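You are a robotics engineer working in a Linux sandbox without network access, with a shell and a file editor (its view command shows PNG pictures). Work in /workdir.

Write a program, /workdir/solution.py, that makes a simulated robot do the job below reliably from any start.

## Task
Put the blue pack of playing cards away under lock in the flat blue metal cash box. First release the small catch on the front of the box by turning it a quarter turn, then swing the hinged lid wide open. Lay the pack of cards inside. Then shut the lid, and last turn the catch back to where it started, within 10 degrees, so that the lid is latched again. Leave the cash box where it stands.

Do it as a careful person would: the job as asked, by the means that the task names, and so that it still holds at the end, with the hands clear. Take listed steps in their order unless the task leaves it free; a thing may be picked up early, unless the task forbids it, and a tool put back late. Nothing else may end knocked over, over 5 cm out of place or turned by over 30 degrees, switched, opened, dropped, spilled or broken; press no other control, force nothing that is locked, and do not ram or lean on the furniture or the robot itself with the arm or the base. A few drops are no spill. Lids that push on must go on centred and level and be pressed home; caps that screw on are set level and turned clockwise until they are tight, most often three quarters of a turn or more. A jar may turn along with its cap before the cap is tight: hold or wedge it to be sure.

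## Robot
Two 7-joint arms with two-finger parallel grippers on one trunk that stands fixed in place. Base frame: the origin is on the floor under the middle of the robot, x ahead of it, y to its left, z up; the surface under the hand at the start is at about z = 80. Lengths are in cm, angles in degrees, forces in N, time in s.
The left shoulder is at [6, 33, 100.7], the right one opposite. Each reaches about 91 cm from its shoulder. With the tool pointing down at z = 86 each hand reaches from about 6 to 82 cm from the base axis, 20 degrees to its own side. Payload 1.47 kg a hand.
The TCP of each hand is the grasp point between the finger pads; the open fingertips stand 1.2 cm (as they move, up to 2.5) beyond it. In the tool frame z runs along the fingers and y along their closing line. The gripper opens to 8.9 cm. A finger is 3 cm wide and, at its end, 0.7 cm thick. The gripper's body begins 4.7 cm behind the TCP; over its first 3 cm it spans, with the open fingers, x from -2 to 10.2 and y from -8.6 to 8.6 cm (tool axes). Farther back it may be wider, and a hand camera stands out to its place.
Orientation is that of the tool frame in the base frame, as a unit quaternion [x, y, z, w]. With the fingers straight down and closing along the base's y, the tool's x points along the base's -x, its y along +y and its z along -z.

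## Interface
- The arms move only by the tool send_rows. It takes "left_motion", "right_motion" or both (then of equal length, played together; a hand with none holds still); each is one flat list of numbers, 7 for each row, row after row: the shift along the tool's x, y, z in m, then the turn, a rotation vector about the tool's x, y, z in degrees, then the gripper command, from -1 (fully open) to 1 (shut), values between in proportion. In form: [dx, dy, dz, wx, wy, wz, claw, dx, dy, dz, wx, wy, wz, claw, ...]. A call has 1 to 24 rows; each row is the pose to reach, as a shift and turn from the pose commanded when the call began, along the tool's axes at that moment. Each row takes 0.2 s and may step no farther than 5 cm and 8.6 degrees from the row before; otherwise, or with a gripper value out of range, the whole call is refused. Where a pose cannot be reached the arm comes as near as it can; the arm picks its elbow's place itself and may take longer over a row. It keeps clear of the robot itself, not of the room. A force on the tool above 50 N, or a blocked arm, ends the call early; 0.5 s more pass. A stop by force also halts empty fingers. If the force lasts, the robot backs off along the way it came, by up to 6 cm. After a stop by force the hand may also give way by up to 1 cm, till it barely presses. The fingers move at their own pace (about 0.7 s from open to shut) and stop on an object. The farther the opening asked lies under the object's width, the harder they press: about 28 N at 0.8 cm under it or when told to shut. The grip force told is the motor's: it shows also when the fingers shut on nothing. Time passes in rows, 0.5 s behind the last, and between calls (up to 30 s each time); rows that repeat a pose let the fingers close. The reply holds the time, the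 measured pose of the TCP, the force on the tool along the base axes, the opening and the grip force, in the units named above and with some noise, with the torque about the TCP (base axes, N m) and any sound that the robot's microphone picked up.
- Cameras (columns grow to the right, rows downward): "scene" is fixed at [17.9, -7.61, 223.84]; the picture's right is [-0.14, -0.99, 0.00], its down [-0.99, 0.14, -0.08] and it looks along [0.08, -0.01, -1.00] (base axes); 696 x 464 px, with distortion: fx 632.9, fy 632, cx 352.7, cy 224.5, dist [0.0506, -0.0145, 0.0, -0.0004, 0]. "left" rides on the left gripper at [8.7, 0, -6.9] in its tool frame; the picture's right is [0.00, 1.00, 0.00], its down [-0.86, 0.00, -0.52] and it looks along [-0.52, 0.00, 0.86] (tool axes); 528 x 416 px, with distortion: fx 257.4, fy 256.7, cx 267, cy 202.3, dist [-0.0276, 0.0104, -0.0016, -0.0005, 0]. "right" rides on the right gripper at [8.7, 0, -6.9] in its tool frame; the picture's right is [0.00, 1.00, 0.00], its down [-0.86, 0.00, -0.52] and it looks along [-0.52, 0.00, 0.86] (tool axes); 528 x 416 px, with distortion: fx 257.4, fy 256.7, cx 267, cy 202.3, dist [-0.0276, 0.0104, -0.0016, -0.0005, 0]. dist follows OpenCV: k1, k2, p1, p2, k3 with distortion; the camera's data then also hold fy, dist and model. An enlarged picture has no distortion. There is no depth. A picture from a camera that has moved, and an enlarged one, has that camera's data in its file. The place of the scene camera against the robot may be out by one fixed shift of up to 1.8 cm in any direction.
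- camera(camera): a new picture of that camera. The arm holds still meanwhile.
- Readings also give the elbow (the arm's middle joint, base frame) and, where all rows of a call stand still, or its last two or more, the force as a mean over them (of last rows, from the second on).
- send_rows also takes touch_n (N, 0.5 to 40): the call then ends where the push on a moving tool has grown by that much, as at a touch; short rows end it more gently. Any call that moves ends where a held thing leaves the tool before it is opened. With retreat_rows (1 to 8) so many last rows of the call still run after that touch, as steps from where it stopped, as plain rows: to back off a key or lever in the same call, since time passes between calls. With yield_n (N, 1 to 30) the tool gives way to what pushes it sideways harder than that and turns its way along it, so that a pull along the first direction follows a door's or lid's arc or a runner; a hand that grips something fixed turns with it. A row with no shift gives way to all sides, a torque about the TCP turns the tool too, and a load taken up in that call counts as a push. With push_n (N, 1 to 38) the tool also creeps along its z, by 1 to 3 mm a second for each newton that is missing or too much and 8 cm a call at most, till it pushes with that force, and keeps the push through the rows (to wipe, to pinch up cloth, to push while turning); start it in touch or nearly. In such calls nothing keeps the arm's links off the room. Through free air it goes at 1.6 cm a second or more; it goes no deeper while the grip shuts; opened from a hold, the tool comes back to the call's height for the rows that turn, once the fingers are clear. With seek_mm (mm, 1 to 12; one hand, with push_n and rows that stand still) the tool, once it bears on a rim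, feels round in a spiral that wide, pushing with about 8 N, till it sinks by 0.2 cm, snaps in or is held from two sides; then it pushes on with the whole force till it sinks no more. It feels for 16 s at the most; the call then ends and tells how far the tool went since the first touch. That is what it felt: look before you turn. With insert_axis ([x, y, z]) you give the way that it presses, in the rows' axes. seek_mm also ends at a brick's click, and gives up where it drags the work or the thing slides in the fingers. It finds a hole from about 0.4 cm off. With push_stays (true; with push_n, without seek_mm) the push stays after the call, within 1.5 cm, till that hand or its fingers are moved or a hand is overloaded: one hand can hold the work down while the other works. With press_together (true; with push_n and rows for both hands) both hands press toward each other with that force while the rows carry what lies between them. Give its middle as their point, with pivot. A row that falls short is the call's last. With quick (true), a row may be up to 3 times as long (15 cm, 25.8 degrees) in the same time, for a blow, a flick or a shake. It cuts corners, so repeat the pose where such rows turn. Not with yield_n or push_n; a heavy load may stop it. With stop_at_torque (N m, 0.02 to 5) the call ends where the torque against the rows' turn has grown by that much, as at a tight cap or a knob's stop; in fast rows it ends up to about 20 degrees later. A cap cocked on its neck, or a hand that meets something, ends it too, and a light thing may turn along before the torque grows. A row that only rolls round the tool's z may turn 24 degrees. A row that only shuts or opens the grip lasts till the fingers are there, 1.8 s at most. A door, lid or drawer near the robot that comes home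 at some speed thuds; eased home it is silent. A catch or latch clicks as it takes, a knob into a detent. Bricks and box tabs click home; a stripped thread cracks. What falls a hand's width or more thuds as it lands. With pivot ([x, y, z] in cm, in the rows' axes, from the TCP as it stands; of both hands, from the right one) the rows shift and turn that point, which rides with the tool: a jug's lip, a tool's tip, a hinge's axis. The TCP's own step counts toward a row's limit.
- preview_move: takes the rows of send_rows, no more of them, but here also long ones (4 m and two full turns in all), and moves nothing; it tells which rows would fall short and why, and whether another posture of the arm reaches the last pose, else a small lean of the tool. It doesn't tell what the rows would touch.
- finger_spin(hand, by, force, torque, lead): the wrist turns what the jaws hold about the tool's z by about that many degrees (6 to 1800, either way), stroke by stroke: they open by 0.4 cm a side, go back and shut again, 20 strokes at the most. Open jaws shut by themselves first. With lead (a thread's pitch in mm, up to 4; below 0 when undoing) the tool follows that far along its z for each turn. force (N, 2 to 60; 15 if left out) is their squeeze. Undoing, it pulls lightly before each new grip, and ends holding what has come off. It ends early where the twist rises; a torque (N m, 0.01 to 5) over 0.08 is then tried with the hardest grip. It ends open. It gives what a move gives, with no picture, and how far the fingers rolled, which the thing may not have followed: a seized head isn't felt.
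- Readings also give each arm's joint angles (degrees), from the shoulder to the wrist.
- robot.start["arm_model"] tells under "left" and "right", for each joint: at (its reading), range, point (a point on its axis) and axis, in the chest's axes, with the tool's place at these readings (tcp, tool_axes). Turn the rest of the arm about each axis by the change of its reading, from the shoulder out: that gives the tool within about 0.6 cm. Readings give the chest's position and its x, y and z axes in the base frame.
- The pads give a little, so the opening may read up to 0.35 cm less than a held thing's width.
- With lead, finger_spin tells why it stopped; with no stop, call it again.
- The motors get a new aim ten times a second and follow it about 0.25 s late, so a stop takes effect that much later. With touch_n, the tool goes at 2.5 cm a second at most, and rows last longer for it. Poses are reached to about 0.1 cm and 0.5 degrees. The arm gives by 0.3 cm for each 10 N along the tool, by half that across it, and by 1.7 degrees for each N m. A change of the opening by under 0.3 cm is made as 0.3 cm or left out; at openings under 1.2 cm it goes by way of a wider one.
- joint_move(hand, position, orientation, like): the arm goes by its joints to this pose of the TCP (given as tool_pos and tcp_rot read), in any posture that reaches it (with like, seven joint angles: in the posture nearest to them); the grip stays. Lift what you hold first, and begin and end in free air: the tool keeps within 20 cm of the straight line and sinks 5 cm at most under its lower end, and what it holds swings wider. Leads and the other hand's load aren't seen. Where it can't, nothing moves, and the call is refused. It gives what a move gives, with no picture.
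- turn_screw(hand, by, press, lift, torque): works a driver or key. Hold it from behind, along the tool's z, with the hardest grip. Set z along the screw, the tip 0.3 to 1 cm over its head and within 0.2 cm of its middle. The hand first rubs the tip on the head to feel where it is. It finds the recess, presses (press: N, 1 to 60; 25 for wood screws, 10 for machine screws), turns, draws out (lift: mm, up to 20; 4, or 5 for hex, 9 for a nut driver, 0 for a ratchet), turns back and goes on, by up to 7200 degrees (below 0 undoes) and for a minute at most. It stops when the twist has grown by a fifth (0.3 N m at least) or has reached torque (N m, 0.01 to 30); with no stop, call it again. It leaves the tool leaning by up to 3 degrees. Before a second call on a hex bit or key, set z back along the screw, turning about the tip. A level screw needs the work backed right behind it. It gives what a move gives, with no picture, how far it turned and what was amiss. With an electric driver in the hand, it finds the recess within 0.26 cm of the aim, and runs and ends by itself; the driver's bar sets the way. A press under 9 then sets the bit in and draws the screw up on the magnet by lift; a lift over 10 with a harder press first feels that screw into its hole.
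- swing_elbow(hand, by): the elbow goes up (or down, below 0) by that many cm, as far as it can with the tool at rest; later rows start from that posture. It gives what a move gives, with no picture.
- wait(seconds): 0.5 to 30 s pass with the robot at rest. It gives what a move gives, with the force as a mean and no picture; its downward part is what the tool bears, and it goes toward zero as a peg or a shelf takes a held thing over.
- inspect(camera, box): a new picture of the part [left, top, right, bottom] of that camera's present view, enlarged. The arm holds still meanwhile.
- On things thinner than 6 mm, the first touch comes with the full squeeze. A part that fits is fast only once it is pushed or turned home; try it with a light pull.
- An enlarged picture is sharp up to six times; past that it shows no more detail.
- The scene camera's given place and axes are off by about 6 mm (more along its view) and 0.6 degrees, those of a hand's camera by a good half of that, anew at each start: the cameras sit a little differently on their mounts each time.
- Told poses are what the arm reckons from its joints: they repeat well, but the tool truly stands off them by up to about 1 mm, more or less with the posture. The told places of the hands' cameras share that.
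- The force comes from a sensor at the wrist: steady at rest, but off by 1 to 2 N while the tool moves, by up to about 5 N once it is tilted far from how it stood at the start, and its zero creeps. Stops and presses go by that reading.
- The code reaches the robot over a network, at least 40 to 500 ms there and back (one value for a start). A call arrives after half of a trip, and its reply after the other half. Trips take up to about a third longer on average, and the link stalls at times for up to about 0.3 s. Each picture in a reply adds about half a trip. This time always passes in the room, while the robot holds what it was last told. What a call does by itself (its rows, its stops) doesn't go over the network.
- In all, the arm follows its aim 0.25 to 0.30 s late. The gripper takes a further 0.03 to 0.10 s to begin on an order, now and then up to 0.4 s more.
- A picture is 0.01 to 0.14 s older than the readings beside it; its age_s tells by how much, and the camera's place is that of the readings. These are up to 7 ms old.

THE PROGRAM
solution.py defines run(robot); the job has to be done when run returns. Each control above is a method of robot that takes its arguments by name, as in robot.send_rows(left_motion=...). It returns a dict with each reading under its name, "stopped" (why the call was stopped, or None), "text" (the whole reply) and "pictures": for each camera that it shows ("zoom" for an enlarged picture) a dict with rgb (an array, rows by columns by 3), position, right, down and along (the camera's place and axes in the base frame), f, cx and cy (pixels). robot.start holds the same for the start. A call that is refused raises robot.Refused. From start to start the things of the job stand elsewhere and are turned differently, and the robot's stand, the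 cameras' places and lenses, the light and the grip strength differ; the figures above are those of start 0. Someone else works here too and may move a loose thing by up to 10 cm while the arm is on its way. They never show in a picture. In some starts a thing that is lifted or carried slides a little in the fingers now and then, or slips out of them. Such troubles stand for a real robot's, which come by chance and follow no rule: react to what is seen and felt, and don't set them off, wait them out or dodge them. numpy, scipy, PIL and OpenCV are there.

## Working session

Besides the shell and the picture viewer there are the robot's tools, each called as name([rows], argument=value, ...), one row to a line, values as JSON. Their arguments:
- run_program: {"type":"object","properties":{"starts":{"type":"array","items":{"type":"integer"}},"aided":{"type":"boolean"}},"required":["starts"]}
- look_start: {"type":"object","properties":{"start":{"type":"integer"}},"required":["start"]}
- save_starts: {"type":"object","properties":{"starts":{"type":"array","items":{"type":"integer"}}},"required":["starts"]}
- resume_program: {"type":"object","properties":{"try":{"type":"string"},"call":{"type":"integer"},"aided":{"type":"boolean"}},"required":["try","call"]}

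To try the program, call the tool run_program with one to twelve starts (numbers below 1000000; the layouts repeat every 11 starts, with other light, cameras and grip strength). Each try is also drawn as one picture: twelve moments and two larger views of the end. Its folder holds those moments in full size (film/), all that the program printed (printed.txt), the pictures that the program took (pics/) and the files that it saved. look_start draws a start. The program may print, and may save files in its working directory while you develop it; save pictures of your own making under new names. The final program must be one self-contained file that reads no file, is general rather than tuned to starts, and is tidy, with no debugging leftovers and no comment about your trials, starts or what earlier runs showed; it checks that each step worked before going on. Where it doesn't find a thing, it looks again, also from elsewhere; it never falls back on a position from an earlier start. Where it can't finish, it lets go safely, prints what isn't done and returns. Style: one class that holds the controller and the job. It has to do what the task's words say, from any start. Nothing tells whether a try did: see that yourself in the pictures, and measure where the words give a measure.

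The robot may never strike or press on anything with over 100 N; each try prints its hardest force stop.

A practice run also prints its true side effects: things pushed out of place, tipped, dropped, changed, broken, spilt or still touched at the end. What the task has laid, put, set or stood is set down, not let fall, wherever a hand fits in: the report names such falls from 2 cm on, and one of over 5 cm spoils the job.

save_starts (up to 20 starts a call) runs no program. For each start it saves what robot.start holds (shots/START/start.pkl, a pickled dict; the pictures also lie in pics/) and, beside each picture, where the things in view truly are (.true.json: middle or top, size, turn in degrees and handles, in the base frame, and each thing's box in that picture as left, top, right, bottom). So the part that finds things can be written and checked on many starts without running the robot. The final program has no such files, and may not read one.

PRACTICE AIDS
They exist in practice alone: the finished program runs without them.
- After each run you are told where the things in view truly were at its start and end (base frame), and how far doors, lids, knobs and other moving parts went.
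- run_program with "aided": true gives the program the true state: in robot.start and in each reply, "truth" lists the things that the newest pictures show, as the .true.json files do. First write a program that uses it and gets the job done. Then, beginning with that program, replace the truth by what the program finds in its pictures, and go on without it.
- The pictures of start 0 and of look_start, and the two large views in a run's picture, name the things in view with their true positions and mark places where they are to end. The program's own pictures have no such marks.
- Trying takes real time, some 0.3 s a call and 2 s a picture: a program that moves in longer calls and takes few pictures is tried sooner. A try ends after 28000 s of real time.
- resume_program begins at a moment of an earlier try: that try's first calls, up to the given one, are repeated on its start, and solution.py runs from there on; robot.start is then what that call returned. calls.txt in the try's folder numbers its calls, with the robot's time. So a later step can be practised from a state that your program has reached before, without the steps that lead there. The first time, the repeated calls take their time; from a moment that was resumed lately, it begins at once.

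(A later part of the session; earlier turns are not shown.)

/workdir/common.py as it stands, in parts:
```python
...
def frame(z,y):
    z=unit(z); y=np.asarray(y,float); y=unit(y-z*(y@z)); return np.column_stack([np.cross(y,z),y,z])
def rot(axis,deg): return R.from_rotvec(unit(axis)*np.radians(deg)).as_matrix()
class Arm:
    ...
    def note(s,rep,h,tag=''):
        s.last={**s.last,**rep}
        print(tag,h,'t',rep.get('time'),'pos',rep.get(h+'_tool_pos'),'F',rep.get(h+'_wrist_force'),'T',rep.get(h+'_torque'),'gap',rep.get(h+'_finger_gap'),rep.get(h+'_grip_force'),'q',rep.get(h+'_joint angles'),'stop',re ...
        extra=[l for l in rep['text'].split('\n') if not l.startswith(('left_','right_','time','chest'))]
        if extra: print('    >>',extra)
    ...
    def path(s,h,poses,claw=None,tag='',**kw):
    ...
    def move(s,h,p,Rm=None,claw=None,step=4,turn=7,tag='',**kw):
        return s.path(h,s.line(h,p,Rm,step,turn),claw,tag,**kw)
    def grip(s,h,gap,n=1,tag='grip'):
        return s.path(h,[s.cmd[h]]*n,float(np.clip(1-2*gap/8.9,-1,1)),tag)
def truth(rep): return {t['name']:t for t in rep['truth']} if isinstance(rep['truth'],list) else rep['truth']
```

run_program(starts=[2], aided=true)

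```text
start 2: the program ran to its end; ended at 10 s after 14 calls; force stops 0; side effects: none; picture: runs/003_start2/film.png
truly, at the start (base frame, cm): cash box catch middle [36.5, -0.8, 83.3], turned to 0.0 degrees (shut 0.0, open 90.0); cash box lid middle [44.6, -1.0, 87.5], turned to -0.0 degrees (shut 0.0, open 105.0); pack of cards middle [55.0, -23.2, 80.9], turned 33.0 degrees; cash box middle [45.3, -1.0, 82.6], turned -90.0 degrees
truly, at the end (base frame, cm): cash box catch middle [36.5, -0.8, 83.3], turned to 0.0 degrees (shut 0.0, open 90.0); cash box lid middle [44.6, -1.0, 87.5], turned to -0.0 degrees (shut 0.0, open 105.0); pack of cards middle [55.0, -23.2, 80.9], turned 33.0 degrees; cash box middle [45.3, -1.0, 82.6], turned -90.0 degrees; box lid middle [69.0, -20.0, 89.7], turned 90.0 degrees; ball of jute twine middle [52.0, 42.0, 83.7], turned 90.0 degrees; gift box middle [69.0, -20.0, 84.8], turned 90.0 degrees
truly, parts that move: cash box catch turns from 0 (shut) to 90 (open) degrees: 0 at the start, 0 to 0 on the way, 0 at the end; cash box lid turns from 0 (shut) to 105 (open) degrees: -0 at the start, -0 to -0 on the way, -0 at the end
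'name': 'pack of cards', 'centre': [55.0, -23.2, 80.9], 'size': [6.6, 9.2, 1.9], 'yaw': 33.0, 'tilt': 0, 'foot_top_z': [80.0, 81.9]}, {'name': 'cash box', 'centre': [45.3, -1.0, 82.6], 'size': [25.0, 17.4, 5.3], 'yaw': -90.0, 'tilt': 0, 'foot_top_z': [80.0, 85.3]}]
 left t 1.8 pos [34.96, 35.03, 121.98] F [-0.1, -0.2, 0.0] T [0.03, -0.02, 0.0] gap 8.89 0.1 q [47.0, -34.6, -27.8, 99.6, -16.4, 110.9, -162.5] stop None
    >> ["left joints allow a turn about the tool's z of: [70.0, -360.0]"]
 right t 4.0 pos [34.51, -1.04, 98.97] F [0.4, 0.1, 0.1] T [-0.01, 0.04, 0.0] gap 8.89 0.2 q [65.4, -9.0, -16.2, 122.6, -2.8, 66.1, -129.6] stop None
    >> ["right joints allow a turn about the tool's z of: [310.0, -50.0]"]
taken dict_keys(['stopped', 'text', 'taken', 'truth', 'pictures'])
3.99 times; it has an f, cx and cy of its own {'position': array([ 25.84,  -1.08, 105.77]), 'right': array([-3.5e-03,  1.0e+00, -3.0e-04]), 'down': array([0.8555, 0.0032, 0.5178]), 'along': array([ 0.5178,  0.0015, -0.8555]), 'f': 1026.2, 'cx': 263.7, 'cy': 358.6, 'age_s': 0.017} (419, 528, 3)
 right t 6.0 pos [30.09, -0.97, 94.71] F [0.3, 0.0, -0.1] T [0.0, 0.03, 0.0] gap 8.89 0.1 q [64.6, -20.3, -0.2, 146.4, -38.3, 46.6, -90.6] stop None
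    >> ["right joints allow a turn about the tool's z of: [340.0, -90.0]"]
taken dict_keys(['stopped', 'text', 'taken', 'truth', 'pictures'])
3.98 times; it has an f, cx and cy of its own {'position': array([19.16, -1.01, 96.41]), 'right': array([-9.0e-04,  1.0e+00,  3.5e-03]), 'down': array([ 0.4837, -0.0027,  0.8752]), 'along': array([ 0.8752,  0.0025, -0.4837]), 'f': 1024.9, 'cx': 267.8, 'cy': 410.8, 'age_s': 0.028} (419, 528, 3)
 right t 7.5 pos [28.66, -1.01, 91.02] F [0.4, 0.1, -0.1] T [-0.01, 0.02, -0.02] gap 8.89 0.0 q [60.4, -13.2, 17.3, 152.5, -70.5, 53.4, -50.1] stop None
    >> ["right joints allow a turn about the tool's z of: [220.0, -120.0]"]
taken dict_keys(['stopped', 'text', 'taken', 'truth', 'pictures'])
3.98 times; it has an f, cx and cy of its own {'position': array([18.02, -0.97, 87.9 ]), 'right': array([2.e-04, 1.e+00, 8.e-04]), 'down': array([ 7.090e-02, -8.000e-04,  9.975e-01]), 'along': array([ 9.975e-01, -1.000e-04, -7.090e-02]), 'f': 1024.2, 'cx': 267.6, 'cy': 450.7, 'age_s': 0.033} (419, 528, 3)
 right t 9.6 pos [29.55, -5.29, 90.51] F [0.3, 0.4, -0.4] T [0.0, -0.01, -0.03] gap 8.89 0.1 q [56.8, -31.3, -11.9, 166.3, -142.0, 14.0, -38.5] stop None
    >> ["right joints allow a turn about the tool's z of: [290.0, -190.0]"]
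```

```bash
cd /workdir; ls -R runs/003_start2; cat runs/003_start2/calls.txt
cat > mont.py <<'EOF'
import sys,cv2,numpy as np
out=sys.argv[1]; cols=int(sys.argv[2]); fs=sys.argv[3:]
ims=[cv2.imread(f) for f in fs]
h=max(i.shape[0] for i in ims); w=max(i.shape[1] for i in ims)
ims=[cv2.putText(cv2.copyMakeBorder(i,0,h-i.shape[0],0,w-i.shape[1],0),f.split('/')[-1],(4,14),0,0.5,(0,0,255),1) for i,f in zip(ims,fs)]
while len(ims)%cols: ims.append(np.zeros_like(ims[0]))
cv2.imwrite(out,np.vstack([np.hstack(ims[i:i+cols]) for i in range(0,len(ims),cols)]))
EOF
python3 mont.py tmp/m.png 2 $(ls runs/003_start2/pics/*.png | grep -v 000_ | grep -v scene)
```

```text
runs/003_start2:
calls.txt
film
film.png
pics
printed.txt
solution.py

runs/003_start2/film:
00_0s.png
01_0s.png
02_6s.png
03_6s.png
04_6s.png
05_6s.png
06_8s.png
07_8s.png
08_8s.png
09_8s.png
10_10s.png
11_10s.png

runs/003_start2/pics:
000_left.json
000_left.png
000_right.json
000_right.png
000_scene.json
000_scene.png
003_right.json
003_right.png
004_zoom.json
004_zoom.png
007_right.json
007_right.png
008_zoom.json
008_zoom.png
010_right.json
010_right.png
011_zoom.json
011_zoom.png
012_scene.json
012_scene.png
014_right.json
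014_right.png
015_zoom.json
015_zoom.png
1 1.8 s send_rows
2 4.0 s send_rows
3 4.1 s camera
4 4.2 s inspect
5 6.0 s send_rows
6 6.0 s camera
7 6.1 s inspect
8 7.5 s send_rows
9 7.6 s camera
10 7.6 s inspect
11 7.7 s camera
12 9.6 s send_rows
13 9.6 s camera
14 9.7 s inspect
```

View /workdir/tmp/m.png

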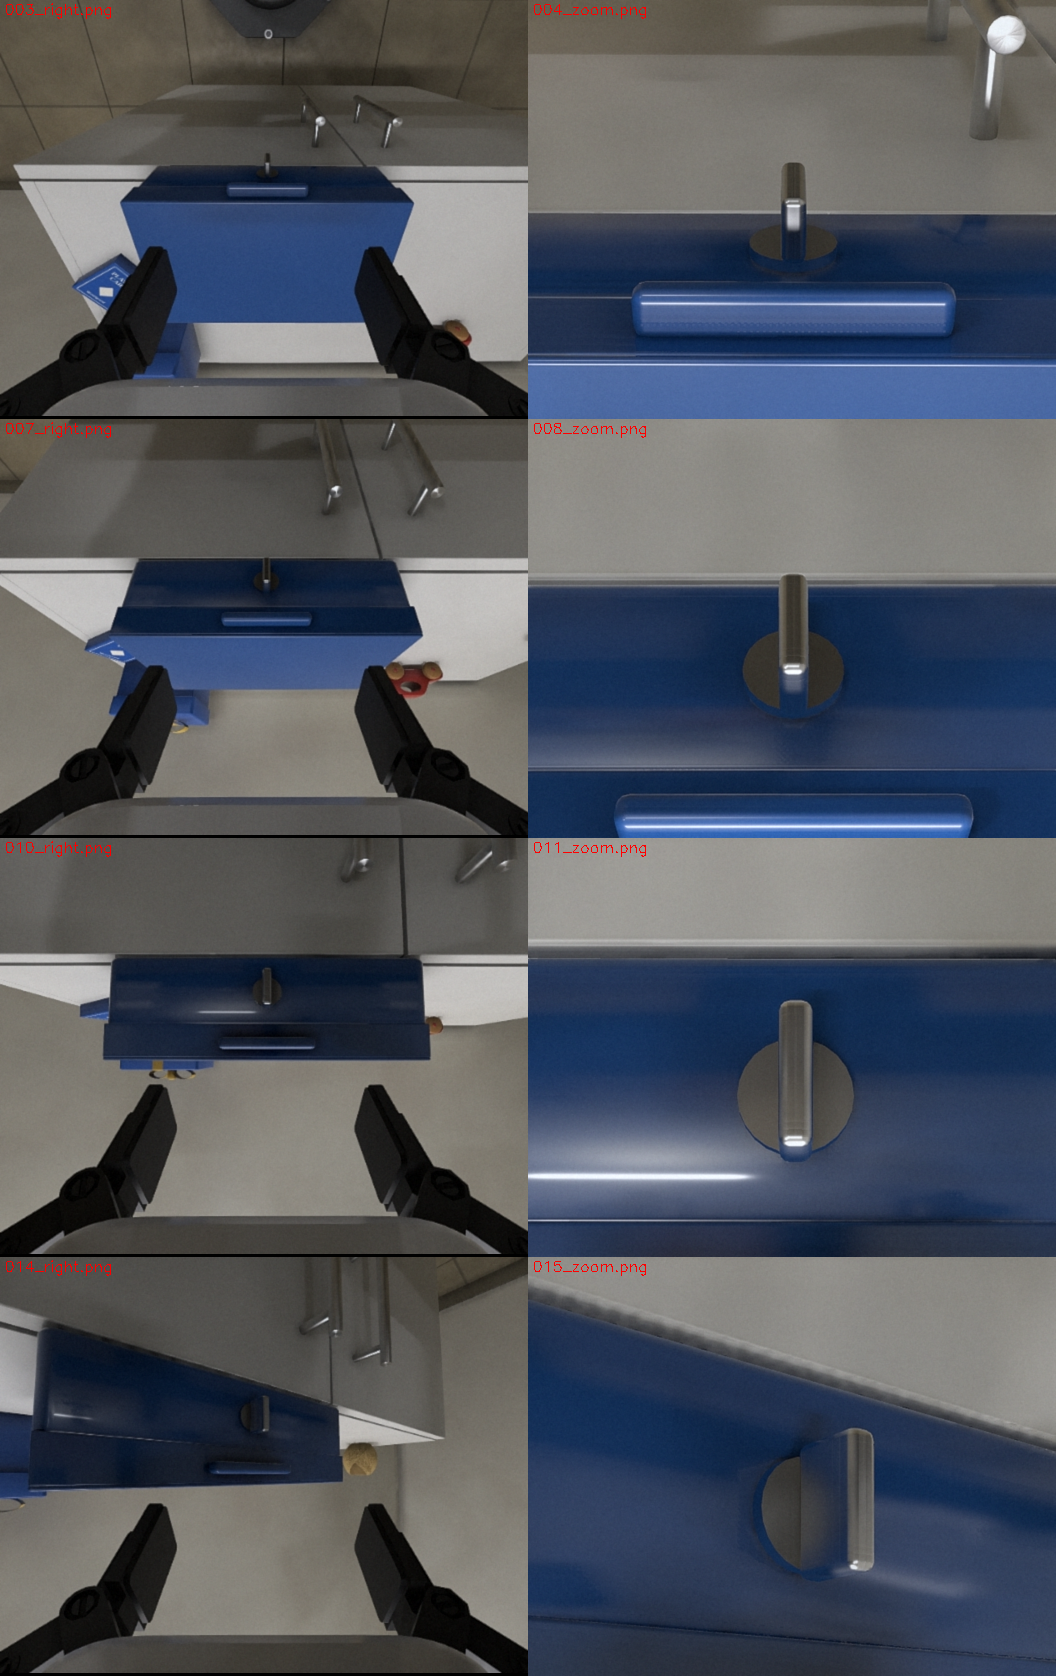

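View /workdir/runs/003_start2/film.png

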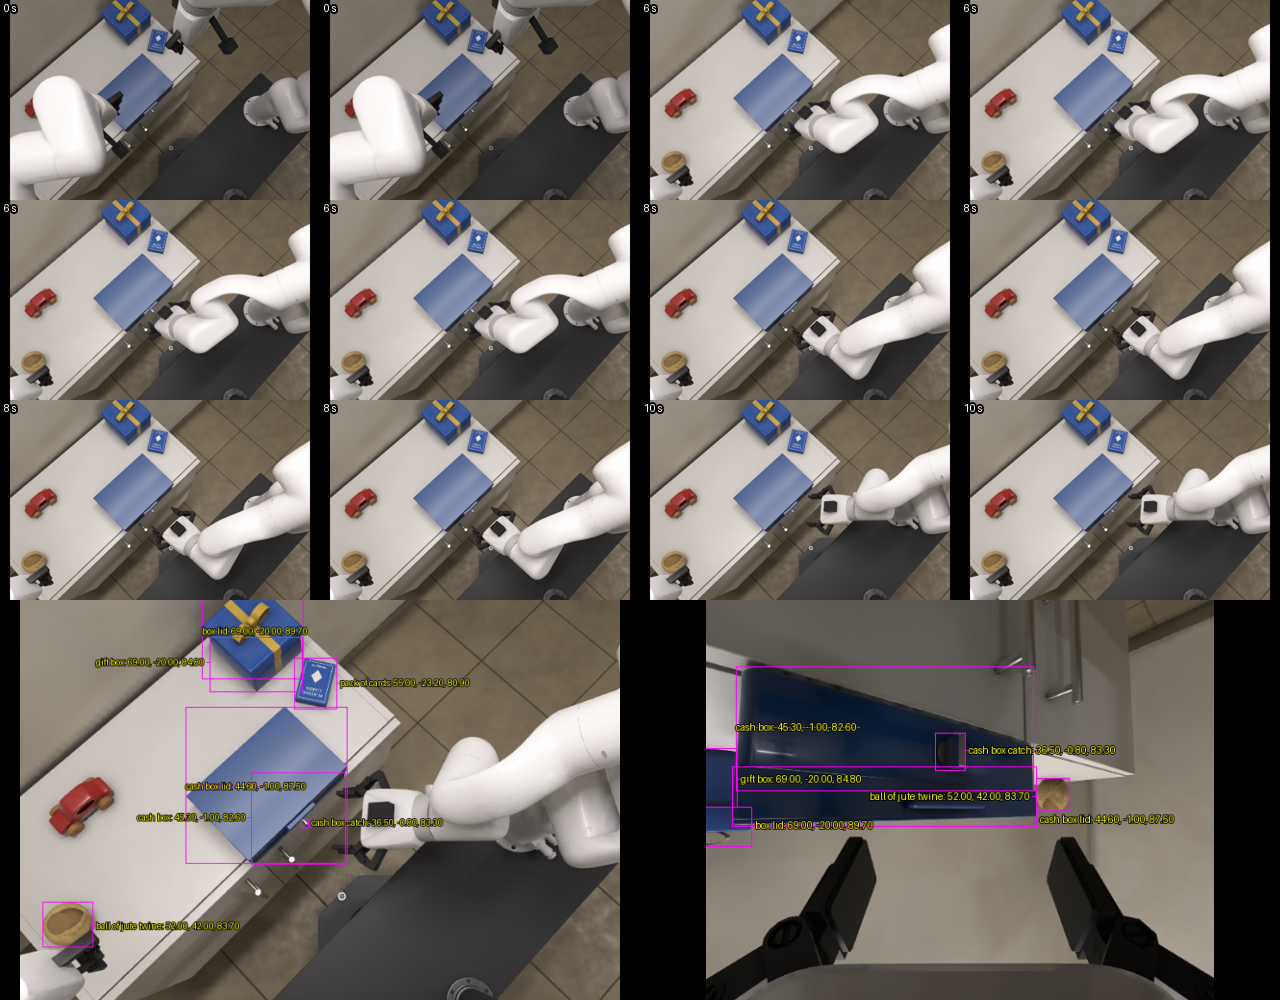

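```bash
cd /workdir; cat > cam.py <<'EOF'
import json,numpy as np,cv2
def load(path):
    p=json.load(open(path.replace('.png','.json')))
    p={k:(np.array(v,float) if isinstance(v,list) else v) for k,v in p.items()}
    p['rgb']=cv2.imread(path)[:,:,::-1].copy(); return p
def KD(p):
    return np.array([[p['f'],0,p['cx']],[0,p.get('fy',p['f']),p['cy']],[0,0,1.]]),np.array(p.get('dist',np.zeros(5)),float)
def ray(p,uv):
    K,D=KD(p); n=cv2.undistortPoints(np.array(uv,float).reshape(-1,1,2),K,D).reshape(-1,2)
    return n[:,:1]*p['right']+n[:,1:]*p['down']+p['along']
def hit(p,uv,axis,val):
    d=ray(p,uv); t=(val-p['position'][axis])/d[:,axis]; return p['position']+d*t[:,None]
def proj(p,X):
    K,D=KD(p); X=np.array(X,float).reshape(-1,3)-p['position']
    C=X@np.array([p['right'],p['down'],p['along']]).T
    return cv2.projectPoints(C,np.zeros(3),np.zeros(3),K,D)[0].reshape(-1,2)
def tri(obs):
    A=np.zeros((3,3));b=np.zeros(3)
    for p,uv in obs:
        d=ray(p,uv)[0]; d/=np.linalg.norm(d); M=np.eye(3)-np.outer(d,d); A+=M; b+=M@p['position']
    return np.linalg.solve(A,b)
EOF
python3 -c "
from cam import *
np.set_printoptions(precision=2,suppress=True)
D='runs/003_start2/pics/'
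z1,z2,z3,z4=[load(D+f) for f in('004_zoom.png','008_zoom.png','011_zoom.png','015_zoom.png')]
r1,r2,r3,r4=[load(D+f) for f in('003_right.png','007_right.png','010_right.png','014_right.png')]
def o(x,y,row): return (x-528,y-419*row)
print('wing bottom front',tri([(z1,o(793,163,0)),(z2,o(793,574,1)),(z3,o(795,1000,2)),(z4,o(860,1430,3))]))
print('wing top front',tri([(z1,o(793,203,0)),(z2,o(793,669,1)),(z3,o(795,1142,2)),(z4,o(858,1566,3))]))
print('rosette centre',tri([(z1,o(793,243,0)),(z2,o(793,671,1)),(z3,o(795,1096,2))]))
print('rosette edges',hit(z3,[o(737,1096,2),o(854,1096,2)],0,36.3))
print('wing sides',hit(z3,[o(779,1096,2),o(812,1096,2)],0,34.5))
def q(x,y,row): return (x,y-419*row)
print('lid top front R',tri([(r1,q(121,203,0)),(r2,q(110,635,1)),(r3,q(103,1059,2)),(r4,q(29,1489,3))]))
print('lid top front L',tri([(r1,q(414,203,0)),(r2,q(423,635,1)),(r3,q(431,1059,2)),(r4,q(343,1481,3))]))
print('lid low front R',tri([(r1,q(131,188,0)),(r2,q(118,607,1)),(r3,q(105,1024,2))]))
print('lid back',hit(r1,[(178,322),(355,322)],2,87.8))
print('lip',tri([(z1,o(633,283,0)),(z2,o(616,795,1)),(r3,q(219,1037,2))]),hit(z1,[o(633,283,0),o(956,283,0)],2,86.5),hit(z1,[o(793,338,0)],0,36.3))
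print('lip r3',hit(r3,[q(219,1037,2),q(315,1049,2)],0,35.4))
print('body bottom',hit(r3,[q(114,959,2),q(422,959,2)],0,36.6))
print('door handle top',tri([(r1,q(320,121,0)),(r2,q(335,491,1)),(r3,q(364,862,2))]),tri([(r1,q(397,121,0)),(r2,q(437,489,1)),(r3,q(507,865,2))]))
"

```

```text
wing bottom front [34.71 -1.   81.91]
wing top front [34.77 -1.   84.27]
rosette centre [36.3  -1.   83.11]
rosette edges [[36.3  -2.03 83.1 ]
 [36.3   0.09 83.1 ]]
wing sides [[34.5  -1.24 83.57]
 [34.5  -0.7  83.57]]
lid top front R [ 36.69 -12.9   87.95]
lid top front L [36.63 10.96 87.97]
lid low front R [ 36.79 -13.12  85.36]
lid back [[ 52.95 -11.25  87.8 ]
 [ 52.87   9.15  87.8 ]]
lip [35.72 -4.34 86.45] [[35.66 -4.39 86.5 ]
 [35.63  2.4  86.5 ]] [[36.3  -1.02 87.68]]
lip r3 [[35.4  -4.23 86.44]
 [35.4   2.27 87.27]]
body bottom [[ 36.6  -12.39  80.48]
 [ 36.6   10.62  80.51]]
door handle top [33.1   5.04 75.7 ] [32.88 13.82 75.94]
```

```bash
cd /workdir; cat > kin.py <<'EOF'
import pickle,numpy as np
from common import *
from scipy.optimize import least_squares
np.set_printoptions(precision=1,suppress=True,linewidth=160)
M=pickle.load(open('shots/0/start.pkl','rb'))['arm_model']
CH=np.array([0,0,100.7])
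def fk(h,q,pts=False):
    m=M[h]; Rm=np.eye(3); t=np.zeros(3); P=[]
    for i in range(7):
        p=np.array(m['point'][i]); P.append(Rm@p+t+CH)
        Ri=rot(m['axis'][i],q[i]-m['at'][i]); t=t+Rm@(p-Ri@p); Rm=Rm@Ri
    out=(Rm@np.array(m['tcp'])+t+CH,Rm@np.array(m['tool_axes']).T)
    return out+(np.array(P),) if pts else out
def ik(h,p,Rt,q0,w=0.02):
    lo,hi=np.array(M[h]['range']).T
    q=np.clip(q0,lo+1,hi-1)
    for ww in (w,w/30):
        qq=q.copy()
        def f(q):
            a,b=fk(h,q); return np.r_[a-p,R.from_matrix(b@Rt.T).as_rotvec()*30,ww*(q-qq)]
        r=least_squares(f,q,bounds=(lo,hi)); q=r.x
    return q,np.linalg.norm(r.fun[:6])
EOF
python3 -c "
from kin import *
print(fk('right',[60.4, -13.2, 17.3, 152.5, -70.5, 53.4, -50.1]))
for h in('left','right'):
  for cx,cy in((31.6,6.9),(31.6,-2.9),(41.6,-6.2)):
   for ysign in(1,-1):
    q=np.array(M[h]['at'],float)
    p0,R0=fk(h,q)
    tgt=np.array([cx-2.9,cy,82.9])
    for k in range(1,7):
        q,e=ik(h,p0+(tgt-p0)*k/6,rot([0,1,0],-15*k)@R0,q)
    if ysign<0:
        q[6]+=180 if q[6]<0 else -180
    Rm=frame([1,0,0],[0,ysign,0])
    q,e=ik(h,tgt,Rm,q)
    print(h,cx,cy,'cam down' if ysign>0 else 'cam up',q,round(e,2),'elbow',fk(h,q,1)[2][3],'wrist',fk(h,q,1)[2][5])
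    q[6]-=90
    Rm=rot([-1,0,0],90)@Rm
    piv=np.array([cx+17,cy,85.3])
    for a in(0,15,30,45,60,75,90,100):
        q,e=ik(h,piv+rot([0,1,0],a)@[-19.6,0,1.5],rot([0,1,0],a)@Rm,q)
        if a in(0,60,90,100): print('      lid',a,q,round(e,2))
"
python3 -c "
from cam import *
np.set_printoptions(precision=1,suppress=True)
p=load('shots/0/pics/000_scene.png')
print('plate',hit(p,[(124,313),(458,267),(335,396),(186,349)],2,74))
p=load('shots/3/pics/000_scene.png')
print('plate',hit(p,[(984-696,560-464),(994-696,858-464),(876-696,665-464)],2,74))
"
```

```text
(array([28.7, -1. , 91. ]), array([[-0.6,  0. ,  0.8],
       [ 0. ,  1. , -0. ],
       [-0.8,  0. , -0.6]]))
left 31.6 6.9 cam down [ 80.6  27.1  12.8 152.6 -88.   95.8  -0.7] 0.0 elbow [  7.8  15.1 124.4] wrist [ 4.   7.  90.5]
      lid 0 [ 80.9  16.7  12.6 156.5 -87.5  93.9  83. ] 0.0
      lid 60 [ 85.1 -29.7 -32.6 136.7 -47.6  58.7 -14.1] 0.0
      lid 90 [ 74.3   9.3 -47.8  95.6   7.   78.2 -64.5] 0.0
      lid 100 [ 57.2  26.4 -42.5  74.6  20.4  95.1 -73.6] 0.0
left 31.6 6.9 cam up [144.3  38.  -45.4 153.6 -73.7  64.4 175. ] 0.0 elbow [ -8.8  17.8 121.5] wrist [ 4.   7.6 90.5]
      lid 0 [141.3  23.3 -45.6 157.  -79.7  74.8 -98.8] 0.0
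      lid 60 [ 145.   -79.6  -51.5  132.5  -86.5  115.2 -175. ] 0.0
      lid 90 [ 172.5  -96.5  -35.7   96.9  -90.   144.3 -175. ] 6.63
      lid 100 [ 175.   -97.2  -33.    86.4  -88.5  145.9 -175. ] 8.79
left 31.6 -2.9 cam down [ 85.2  33.2   8.1 136.  -88.9  94.7 -11. ] 0.0 elbow [  7.   12.6 122.4] wrist [ 4.  -1.5 90.4]
      lid 0 [ 85.3  25.3   7.7 139.2 -88.8  93.7  74.4] 0.0
      lid 60 [ 76.9  -9.8 -20.1 123.5 -35.7  53.7 -14.9] 0.0
      lid 90 [ 56.8  19.6 -22.4  79.7   7.4  82.1 -55.5] 0.0
      lid 100 [ 44.5  36.7 -18.6  53.   16.  100.3 -59.7] 0.0
left 31.6 -2.9 cam up [ 85.2  33.1   8.1 136.1 -88.9  94.7 169. ] 0.0 elbow [  7.   12.6 122.4] wrist [ 4.  -1.4 90.4]
      lid 0 [   1.6 -110.   115.3  144.7   35.9   33.2  175. ] 0.0
      lid 60 [-30.6 -44.2  71.  124.2  28.   50.4 119.1] 0.0
      lid 90 [-91.5 -38.5 104.3  77.7  37.1  90.9 107.2] 0.0
      lid 100 [-117.6  -48.1  116.4   50.7   45.7  109.2  108.5] 0.0
left 41.6 -6.2 cam down [  81.1   36.3   -3.4  128.3 -100.7   85.1  -14.7] 0.0 elbow [  9.6  11.7 121.2] wrist [14.  -4.3 90.3]
      lid 0 [ 136.5  105.4  -78.   102.8 -175.   -31.7 -165. ] 0.0
      lid 60 [  62.2   77.5  -46.1   -3.  -175.   -89.9 -175. ] 21.86
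      lid 90 [  50.6   65.4  -13.6    7.3 -175.   -91.7 -175. ] 30.55
      lid 100 [  43.9   62.2   -0.2   12.4 -175.   -92.8 -175. ] 33.11
left 41.6 -6.2 cam up [  81.1   36.3   -3.4  128.4 -100.7   85.1  165.3] 0.0 elbow [  9.6  11.7 121.2] wrist [14.  -4.3 90.3]
      lid 0 [156.3 110.  -69.7 136.5  33.   16.6 175. ] 0.0
      lid 60 [119.8  35.4 -86.4 106.7  21.6  47.4 120.5] 0.0
      lid 90 [ 36.2  53.8  -1.1  22.9   0.9 102.4 125.7] 0.75
      lid 100 [ 30.7  55.5   6.9  22.9   0.1 103.4 125. ] 5.27
right 31.6 6.9 cam down [ 72.3  38.5  21.4 128.7 -94.1 102.5 -15.2] 0.0 elbow [ 10.9 -11.4 120.6] wrist [ 4.   4.9 90.2]
      lid 0 [  71.    31.3   22.5  131.7  -93.3  101.  -109.3] 0.0
      lid 60 [ 155.4  -38.   -76.3  112.8  -67.8   81.4 -175. ] 0.0
      lid 90 [ 175.   -79.9  -58.1   86.2  -83.4  118.8 -175. ] 7.29
      lid 100 [ 175.   -82.9  -56.7   80.   -79.9  119.3 -175. ] 10.2
right 31.6 6.9 cam up [ 72.3  38.6  21.4 128.7 -94.1 102.5 164.8] 0.0 elbow [ 10.9 -11.4 120.6] wrist [ 4.   4.9 90.2]
      lid 0 [ 71.   31.3  22.5 131.7 -93.3 101.   70.7] 0.0
      lid 60 [ 54.4  -2.9   4.  116.8 -31.6  53.7 -15.4] 0.0
      lid 90 [ 39.7  24.8   3.4  70.7  -1.4  84.6 -47.1] 0.0
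      lid 100 [ 35.7  48.4   5.3  32.    2.5 107.5 -49.9] 0.0
right 31.6 -2.9 cam down [ 62.8  33.   29.6 146.1 -93.  105.4  -5.1] 0.0 elbow [ 12.7 -14.2 122.8] wrist [ 4.  -3.6 90.5]
      lid 0 [  60.9   23.2   31.8  149.6  -91.5  101.9 -100.4] 0.0
      lid 60 [ 139.2  -58.4  -58.6  127.7  -76.6   94.9 -175. ] 0.0
      lid 90 [ 173.8  -92.8  -41.    93.5  -90.   138.3 -175. ] 6.6
      lid 100 [ 175.   -93.5  -39.6   84.2  -87.   138.6 -175. ] 8.97
right 31.6 -2.9 cam up [ 62.8  33.   29.6 146.1 -93.  105.4 174.9] 0.0 elbow [ 12.7 -14.2 122.8] wrist [ 4.  -3.6 90.5]
      lid 0 [ 60.9  23.2  31.8 149.6 -91.5 101.9  79.6] 0.0
      lid 60 [ 64.7 -18.9 -12.9 132.6 -35.7  51.8 -19. ] 0.0
      lid 90 [ 53.1  11.6 -21.3  90.    4.3  79.2 -58.6] 0.0
      lid 100 [ 43.3  27.2 -19.4  68.   13.   95.2 -64.6] 0.0
right 41.6 -6.2 cam down [  54.7   28.5   17.1  150.2 -110.6   96.8   -5. ] 0.0 elbow [ 15.4 -17.1 124. ] wrist [14.  -6.9 90.5]
      lid 0 [  53.6   18.8   17.8  153.5 -110.1   92.4 -100. ] 0.0
      lid 60 [ 141.5  -67.7  -63.7  123.8  -90.    99.4 -175. ] 4.76
      lid 90 [ 165.5  -88.6  -48.3   90.6  -90.   129.  -175. ] 13.59
      lid 100 [ 170.2  -91.8  -42.6   80.7  -90.   133.8 -175. ] 16.18
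right 41.6 -6.2 cam up [  54.6   28.6   17.3  150.2 -110.6   96.9  175. ] 0.0 elbow [ 15.4 -17.1 124. ] wrist [14.  -6.9 90.5]
      lid 0 [  53.5   18.8   18.   153.5 -110.1   92.5   80. ] 0.0
      lid 60 [ 56.3  -9.5 -18.5 125.2 -31.   43.3 -33.7] 0.0
      lid 90 [ 36.8  27.8 -15.6  67.    7.2  86.1 -67.6] 0.0
      lid 100 [ 22.1  53.7   5.2  22.9   0.1 110.9 -64.4] 1.29
plate [[ 16.7  46.5  74. ]
 [ 15.9 -32.4  74. ]
 [ -9.5   0.5  74. ]
 [  6.3  33.3  74. ]]
plate [[ 17.5  24.9  74. ]
 [ 16.2 -45.9  74. ]
 [ -9.4   0.6  74. ]]
```

```bash
cd /workdir; cat > ex2.py <<'EOF'
def show(rep):
    T=truth(rep)
    print('      truth',{k[-5:]:(v.get('now'),v['centre'],v.get('yaw')) for k,v in T.items() if 'cash' in k})
def run(robot):
    a=Arm(robot)
    T=truth(robot.start)
    c=np.array(T['cash box catch']['pivot'])
    piv=np.array(T['cash box lid']['pivot'])
    a.move('right',[35,-35,122])
    h='left'
    D=frame([0,0,-1],[0,1,0])
    spot=np.array([c[0]+10,c[1]+22,0])
    a.move(h,spot+[0,0,86],D)
    for gap in(0,1.0,3,5,6.6,8.9):
        a.grip(h,gap,3)
        a.move(h,spot+[0,0,83.5])
        a.move(h,spot+[0,0,80.5],step=0.2,touch_n=4,tag='touch')
        a.note(robot.wait(seconds=0.5),h,'wait')
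        a.move(h,spot+[0,0,84])
    a.move(h,spot+[0,0,100])
    Rm=rot([0,1,0],-78)@D
    a.move(h,c+[-6,0,12],rot([0,1,0],-45)@D,claw=0.3)
    a.move(h,c+[-7,0,1],Rm)
    show(robot.camera(camera=h))
    g=c+[-3.3,0,0.4]
    a.move(h,g,step=0.5,touch_n=5)
    show(robot.camera(camera=h))
    robot.camera(camera='scene')
    a.grip(h,0,2)
    a.note(robot.wait(seconds=0.5),h,'wait')
    show(robot.camera(camera=h))
    for k in range(9):
        a.path(h,[(c+rot([-1,0,0],an)@(g-c),rot([-1,0,0],an)@Rm) for an in(k*10+5,k*10+10,k*10+10,k*10+10)],tag=f'turn{k*10+10}')
        if k%2==0: show(robot.camera(camera=h))
    a.grip(h,3,2)
    a.move(h,a.cmd[h][0]+[-4,0,0])
    show(robot.camera(camera=h))
    robot.camera(camera='scene')
EOF
cat common.py ex2.py > solution.py
```

```text
(no output)
```

run_program(starts=[9], aided=true)

```text
start 9: the program ran to its end; ended at 99 s after 60 calls; force stops 0; side effects: none; picture: runs/004_start9/film.png
truly, at the start (base frame, cm): cash box catch middle [31.5, -2.7, 83.3], turned to 0.0 degrees (shut 0.0, open 90.0); cash box lid middle [39.6, -2.9, 87.5], turned to -0.0 degrees (shut 0.0, open 105.0); pack of cards middle [46.0, -22.1, 80.9], turned -161.0 degrees; cash box middle [40.3, -2.9, 82.6], turned -90.0 degrees; box lid middle [64.0, -25.0, 89.7], turned 90.0 degrees
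truly, at the end (base frame, cm): cash box catch middle [31.5, -2.5, 82.8], turned to 90.0 degrees (shut 0.0, open 90.0); cash box lid middle [39.6, -2.9, 87.5], turned to -0.0 degrees (shut 0.0, open 105.0); pack of cards middle [46.0, -22.1, 80.9], turned -161.0 degrees; cash box middle [40.3, -2.9, 82.6], turned -90.0 degrees; right stock cupboard door middle [32.7, -14.9, 44.1], turned to 0.0 degrees (shut 0.0, open 108.0); box lid middle [64.0, -25.0, 89.7], turned 90.0 degrees
truly, parts that move: cash box catch turns from 0 (shut) to 90 (open) degrees: 0 at the start, 0 to 90 on the way, 90 at the end; cash box lid turns from 0 (shut) to 105 (open) degrees: -0 at the start, -0 to -0 on the way, -0 at the end; left stock cupboard door turns from 0 (shut) to 108 (open) degrees: 0 at the start, 0 to 0 on the way, 0 at the end; right stock cupboard door turns from 0 (shut) to 108 (open) degrees: 0 at the start, 0 to 0 on the way, 0 at the end
-0.0, [39.6, -2.9, 87.5], None), 'h box': (None, [40.3, -2.9, 82.6], -90.0)}
turn40 left t 82.4 pos [28.25, -2.68, 83.17] F [0.0, 0.6, 0.2] T [0.11, -0.08, 0.0] gap 0.6 21.1 q [48.8, 28.6, 41.8, 146.0, -102.5, 96.8, 25.2] stop None
    >> ["left joints allow a turn about the tool's z of: [200.0, -150.0]"]
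turn50 left t 84.3 pos [28.24, -2.59, 83.13] F [0.0, -0.5, 0.1] T [0.11, -0.08, -0.01] gap 0.6 21.5 q [47.7, 29.7, 42.7, 147.0, -104.7, 98.9, 36.2] stop None
    >> ["left joints allow a turn about the tool's z of: [210.0, -140.0]"]
      truth {'catch': (50.1, [31.5, -2.5, 83.0], None), 'x lid': (-0.0, [39.6, -2.8, 87.5], None), 'h box': (None, [40.3, -2.9, 82.6], -90.0)}
turn60 left t 86.9 pos [28.24, -2.56, 83.09] F [-0.3, 0.3, 0.0] T [0.12, -0.07, -0.02] gap 0.6 20.7 q [48.5, 31.1, 42.0, 147.5, -106.4, 101.3, 47.3] stop None
    >> ["left joints allow a turn about the tool's z of: [220.0, -130.0]"]
turn70 left t 88.7 pos [28.23, -2.54, 83.02] F [-0.6, 1.4, 2.7] T [0.14, -0.11, 0.0] gap 0.6 21.3 q [49.5, 33.0, 41.1, 147.6, -108.0, 104.4, 58.5] stop None
    >> ["left joints allow a turn about the tool's z of: [230.0, -160.0]"]
      truth {'catch': (70.1, [31.5, -2.5, 82.9], None), 'x lid': (-0.0, [39.6, -2.9, 87.5], None), 'h box': (None, [40.3, -2.9, 82.6], -90.0)}
turn80 left t 91.4 pos [28.23, -2.53, 82.97] F [-0.5, 0.9, 3.3] T [0.15, -0.06, -0.02] gap 0.6 20.9 q [50.5, 35.0, 40.3, 147.4, -109.0, 107.5, 69.2] stop None
    >> ["left joints allow a turn about the tool's z of: [240.0, -150.0]"]
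turn90 left t 93.3 pos [28.23, -2.52, 82.94] F [-0.5, 1.3, 2.9] T [0.23, -0.2, 0.0] gap 0.6 20.6 q [51.4, 37.2, 39.5, 146.7, -109.7, 110.7, 80.1] stop None
    >> ["left joints allow a turn about the tool's z of: [250.0, -140.0]"]
      truth {'catch': (90.0, [31.5, -2.5, 82.8], None), 'x lid': (-0.0, [39.6, -2.9, 87.5], None), 'h box': (None, [40.3, -2.9, 82.6], -90.0)}
grip left t 95.8 pos [28.25, -2.53, 82.83] F [-0.1, 0.3, -0.2] T [0.12, -0.1, -0.03] gap 3.0 0.0 q [51.5, 37.4, 39.4, 146.7, -109.8, 110.8, 80.2] stop None
    >> ["left joints allow a turn about the tool's z of: [250.0, -140.0]"]
 left t 97.1 pos [24.23, -2.48, 82.83] F [0.0, 0.3, -0.1] T [0.14, -0.09, -0.04] gap 3.0 0.0 q [55.9, 39.7, 42.7, 145.5, -103.3, 114.5, 81.6] stop None
    >> ["left joints allow a turn about the tool's z of: [40.0, -130.0]"]
      truth {'catch': (90.0, [31.5, -2.5, 82.8], None), 'x lid': (-0.0, [39.6, -2.9, 87.5], None), 'h box': (None, [40.3, -2.9, 82.6], -90.0)}
```

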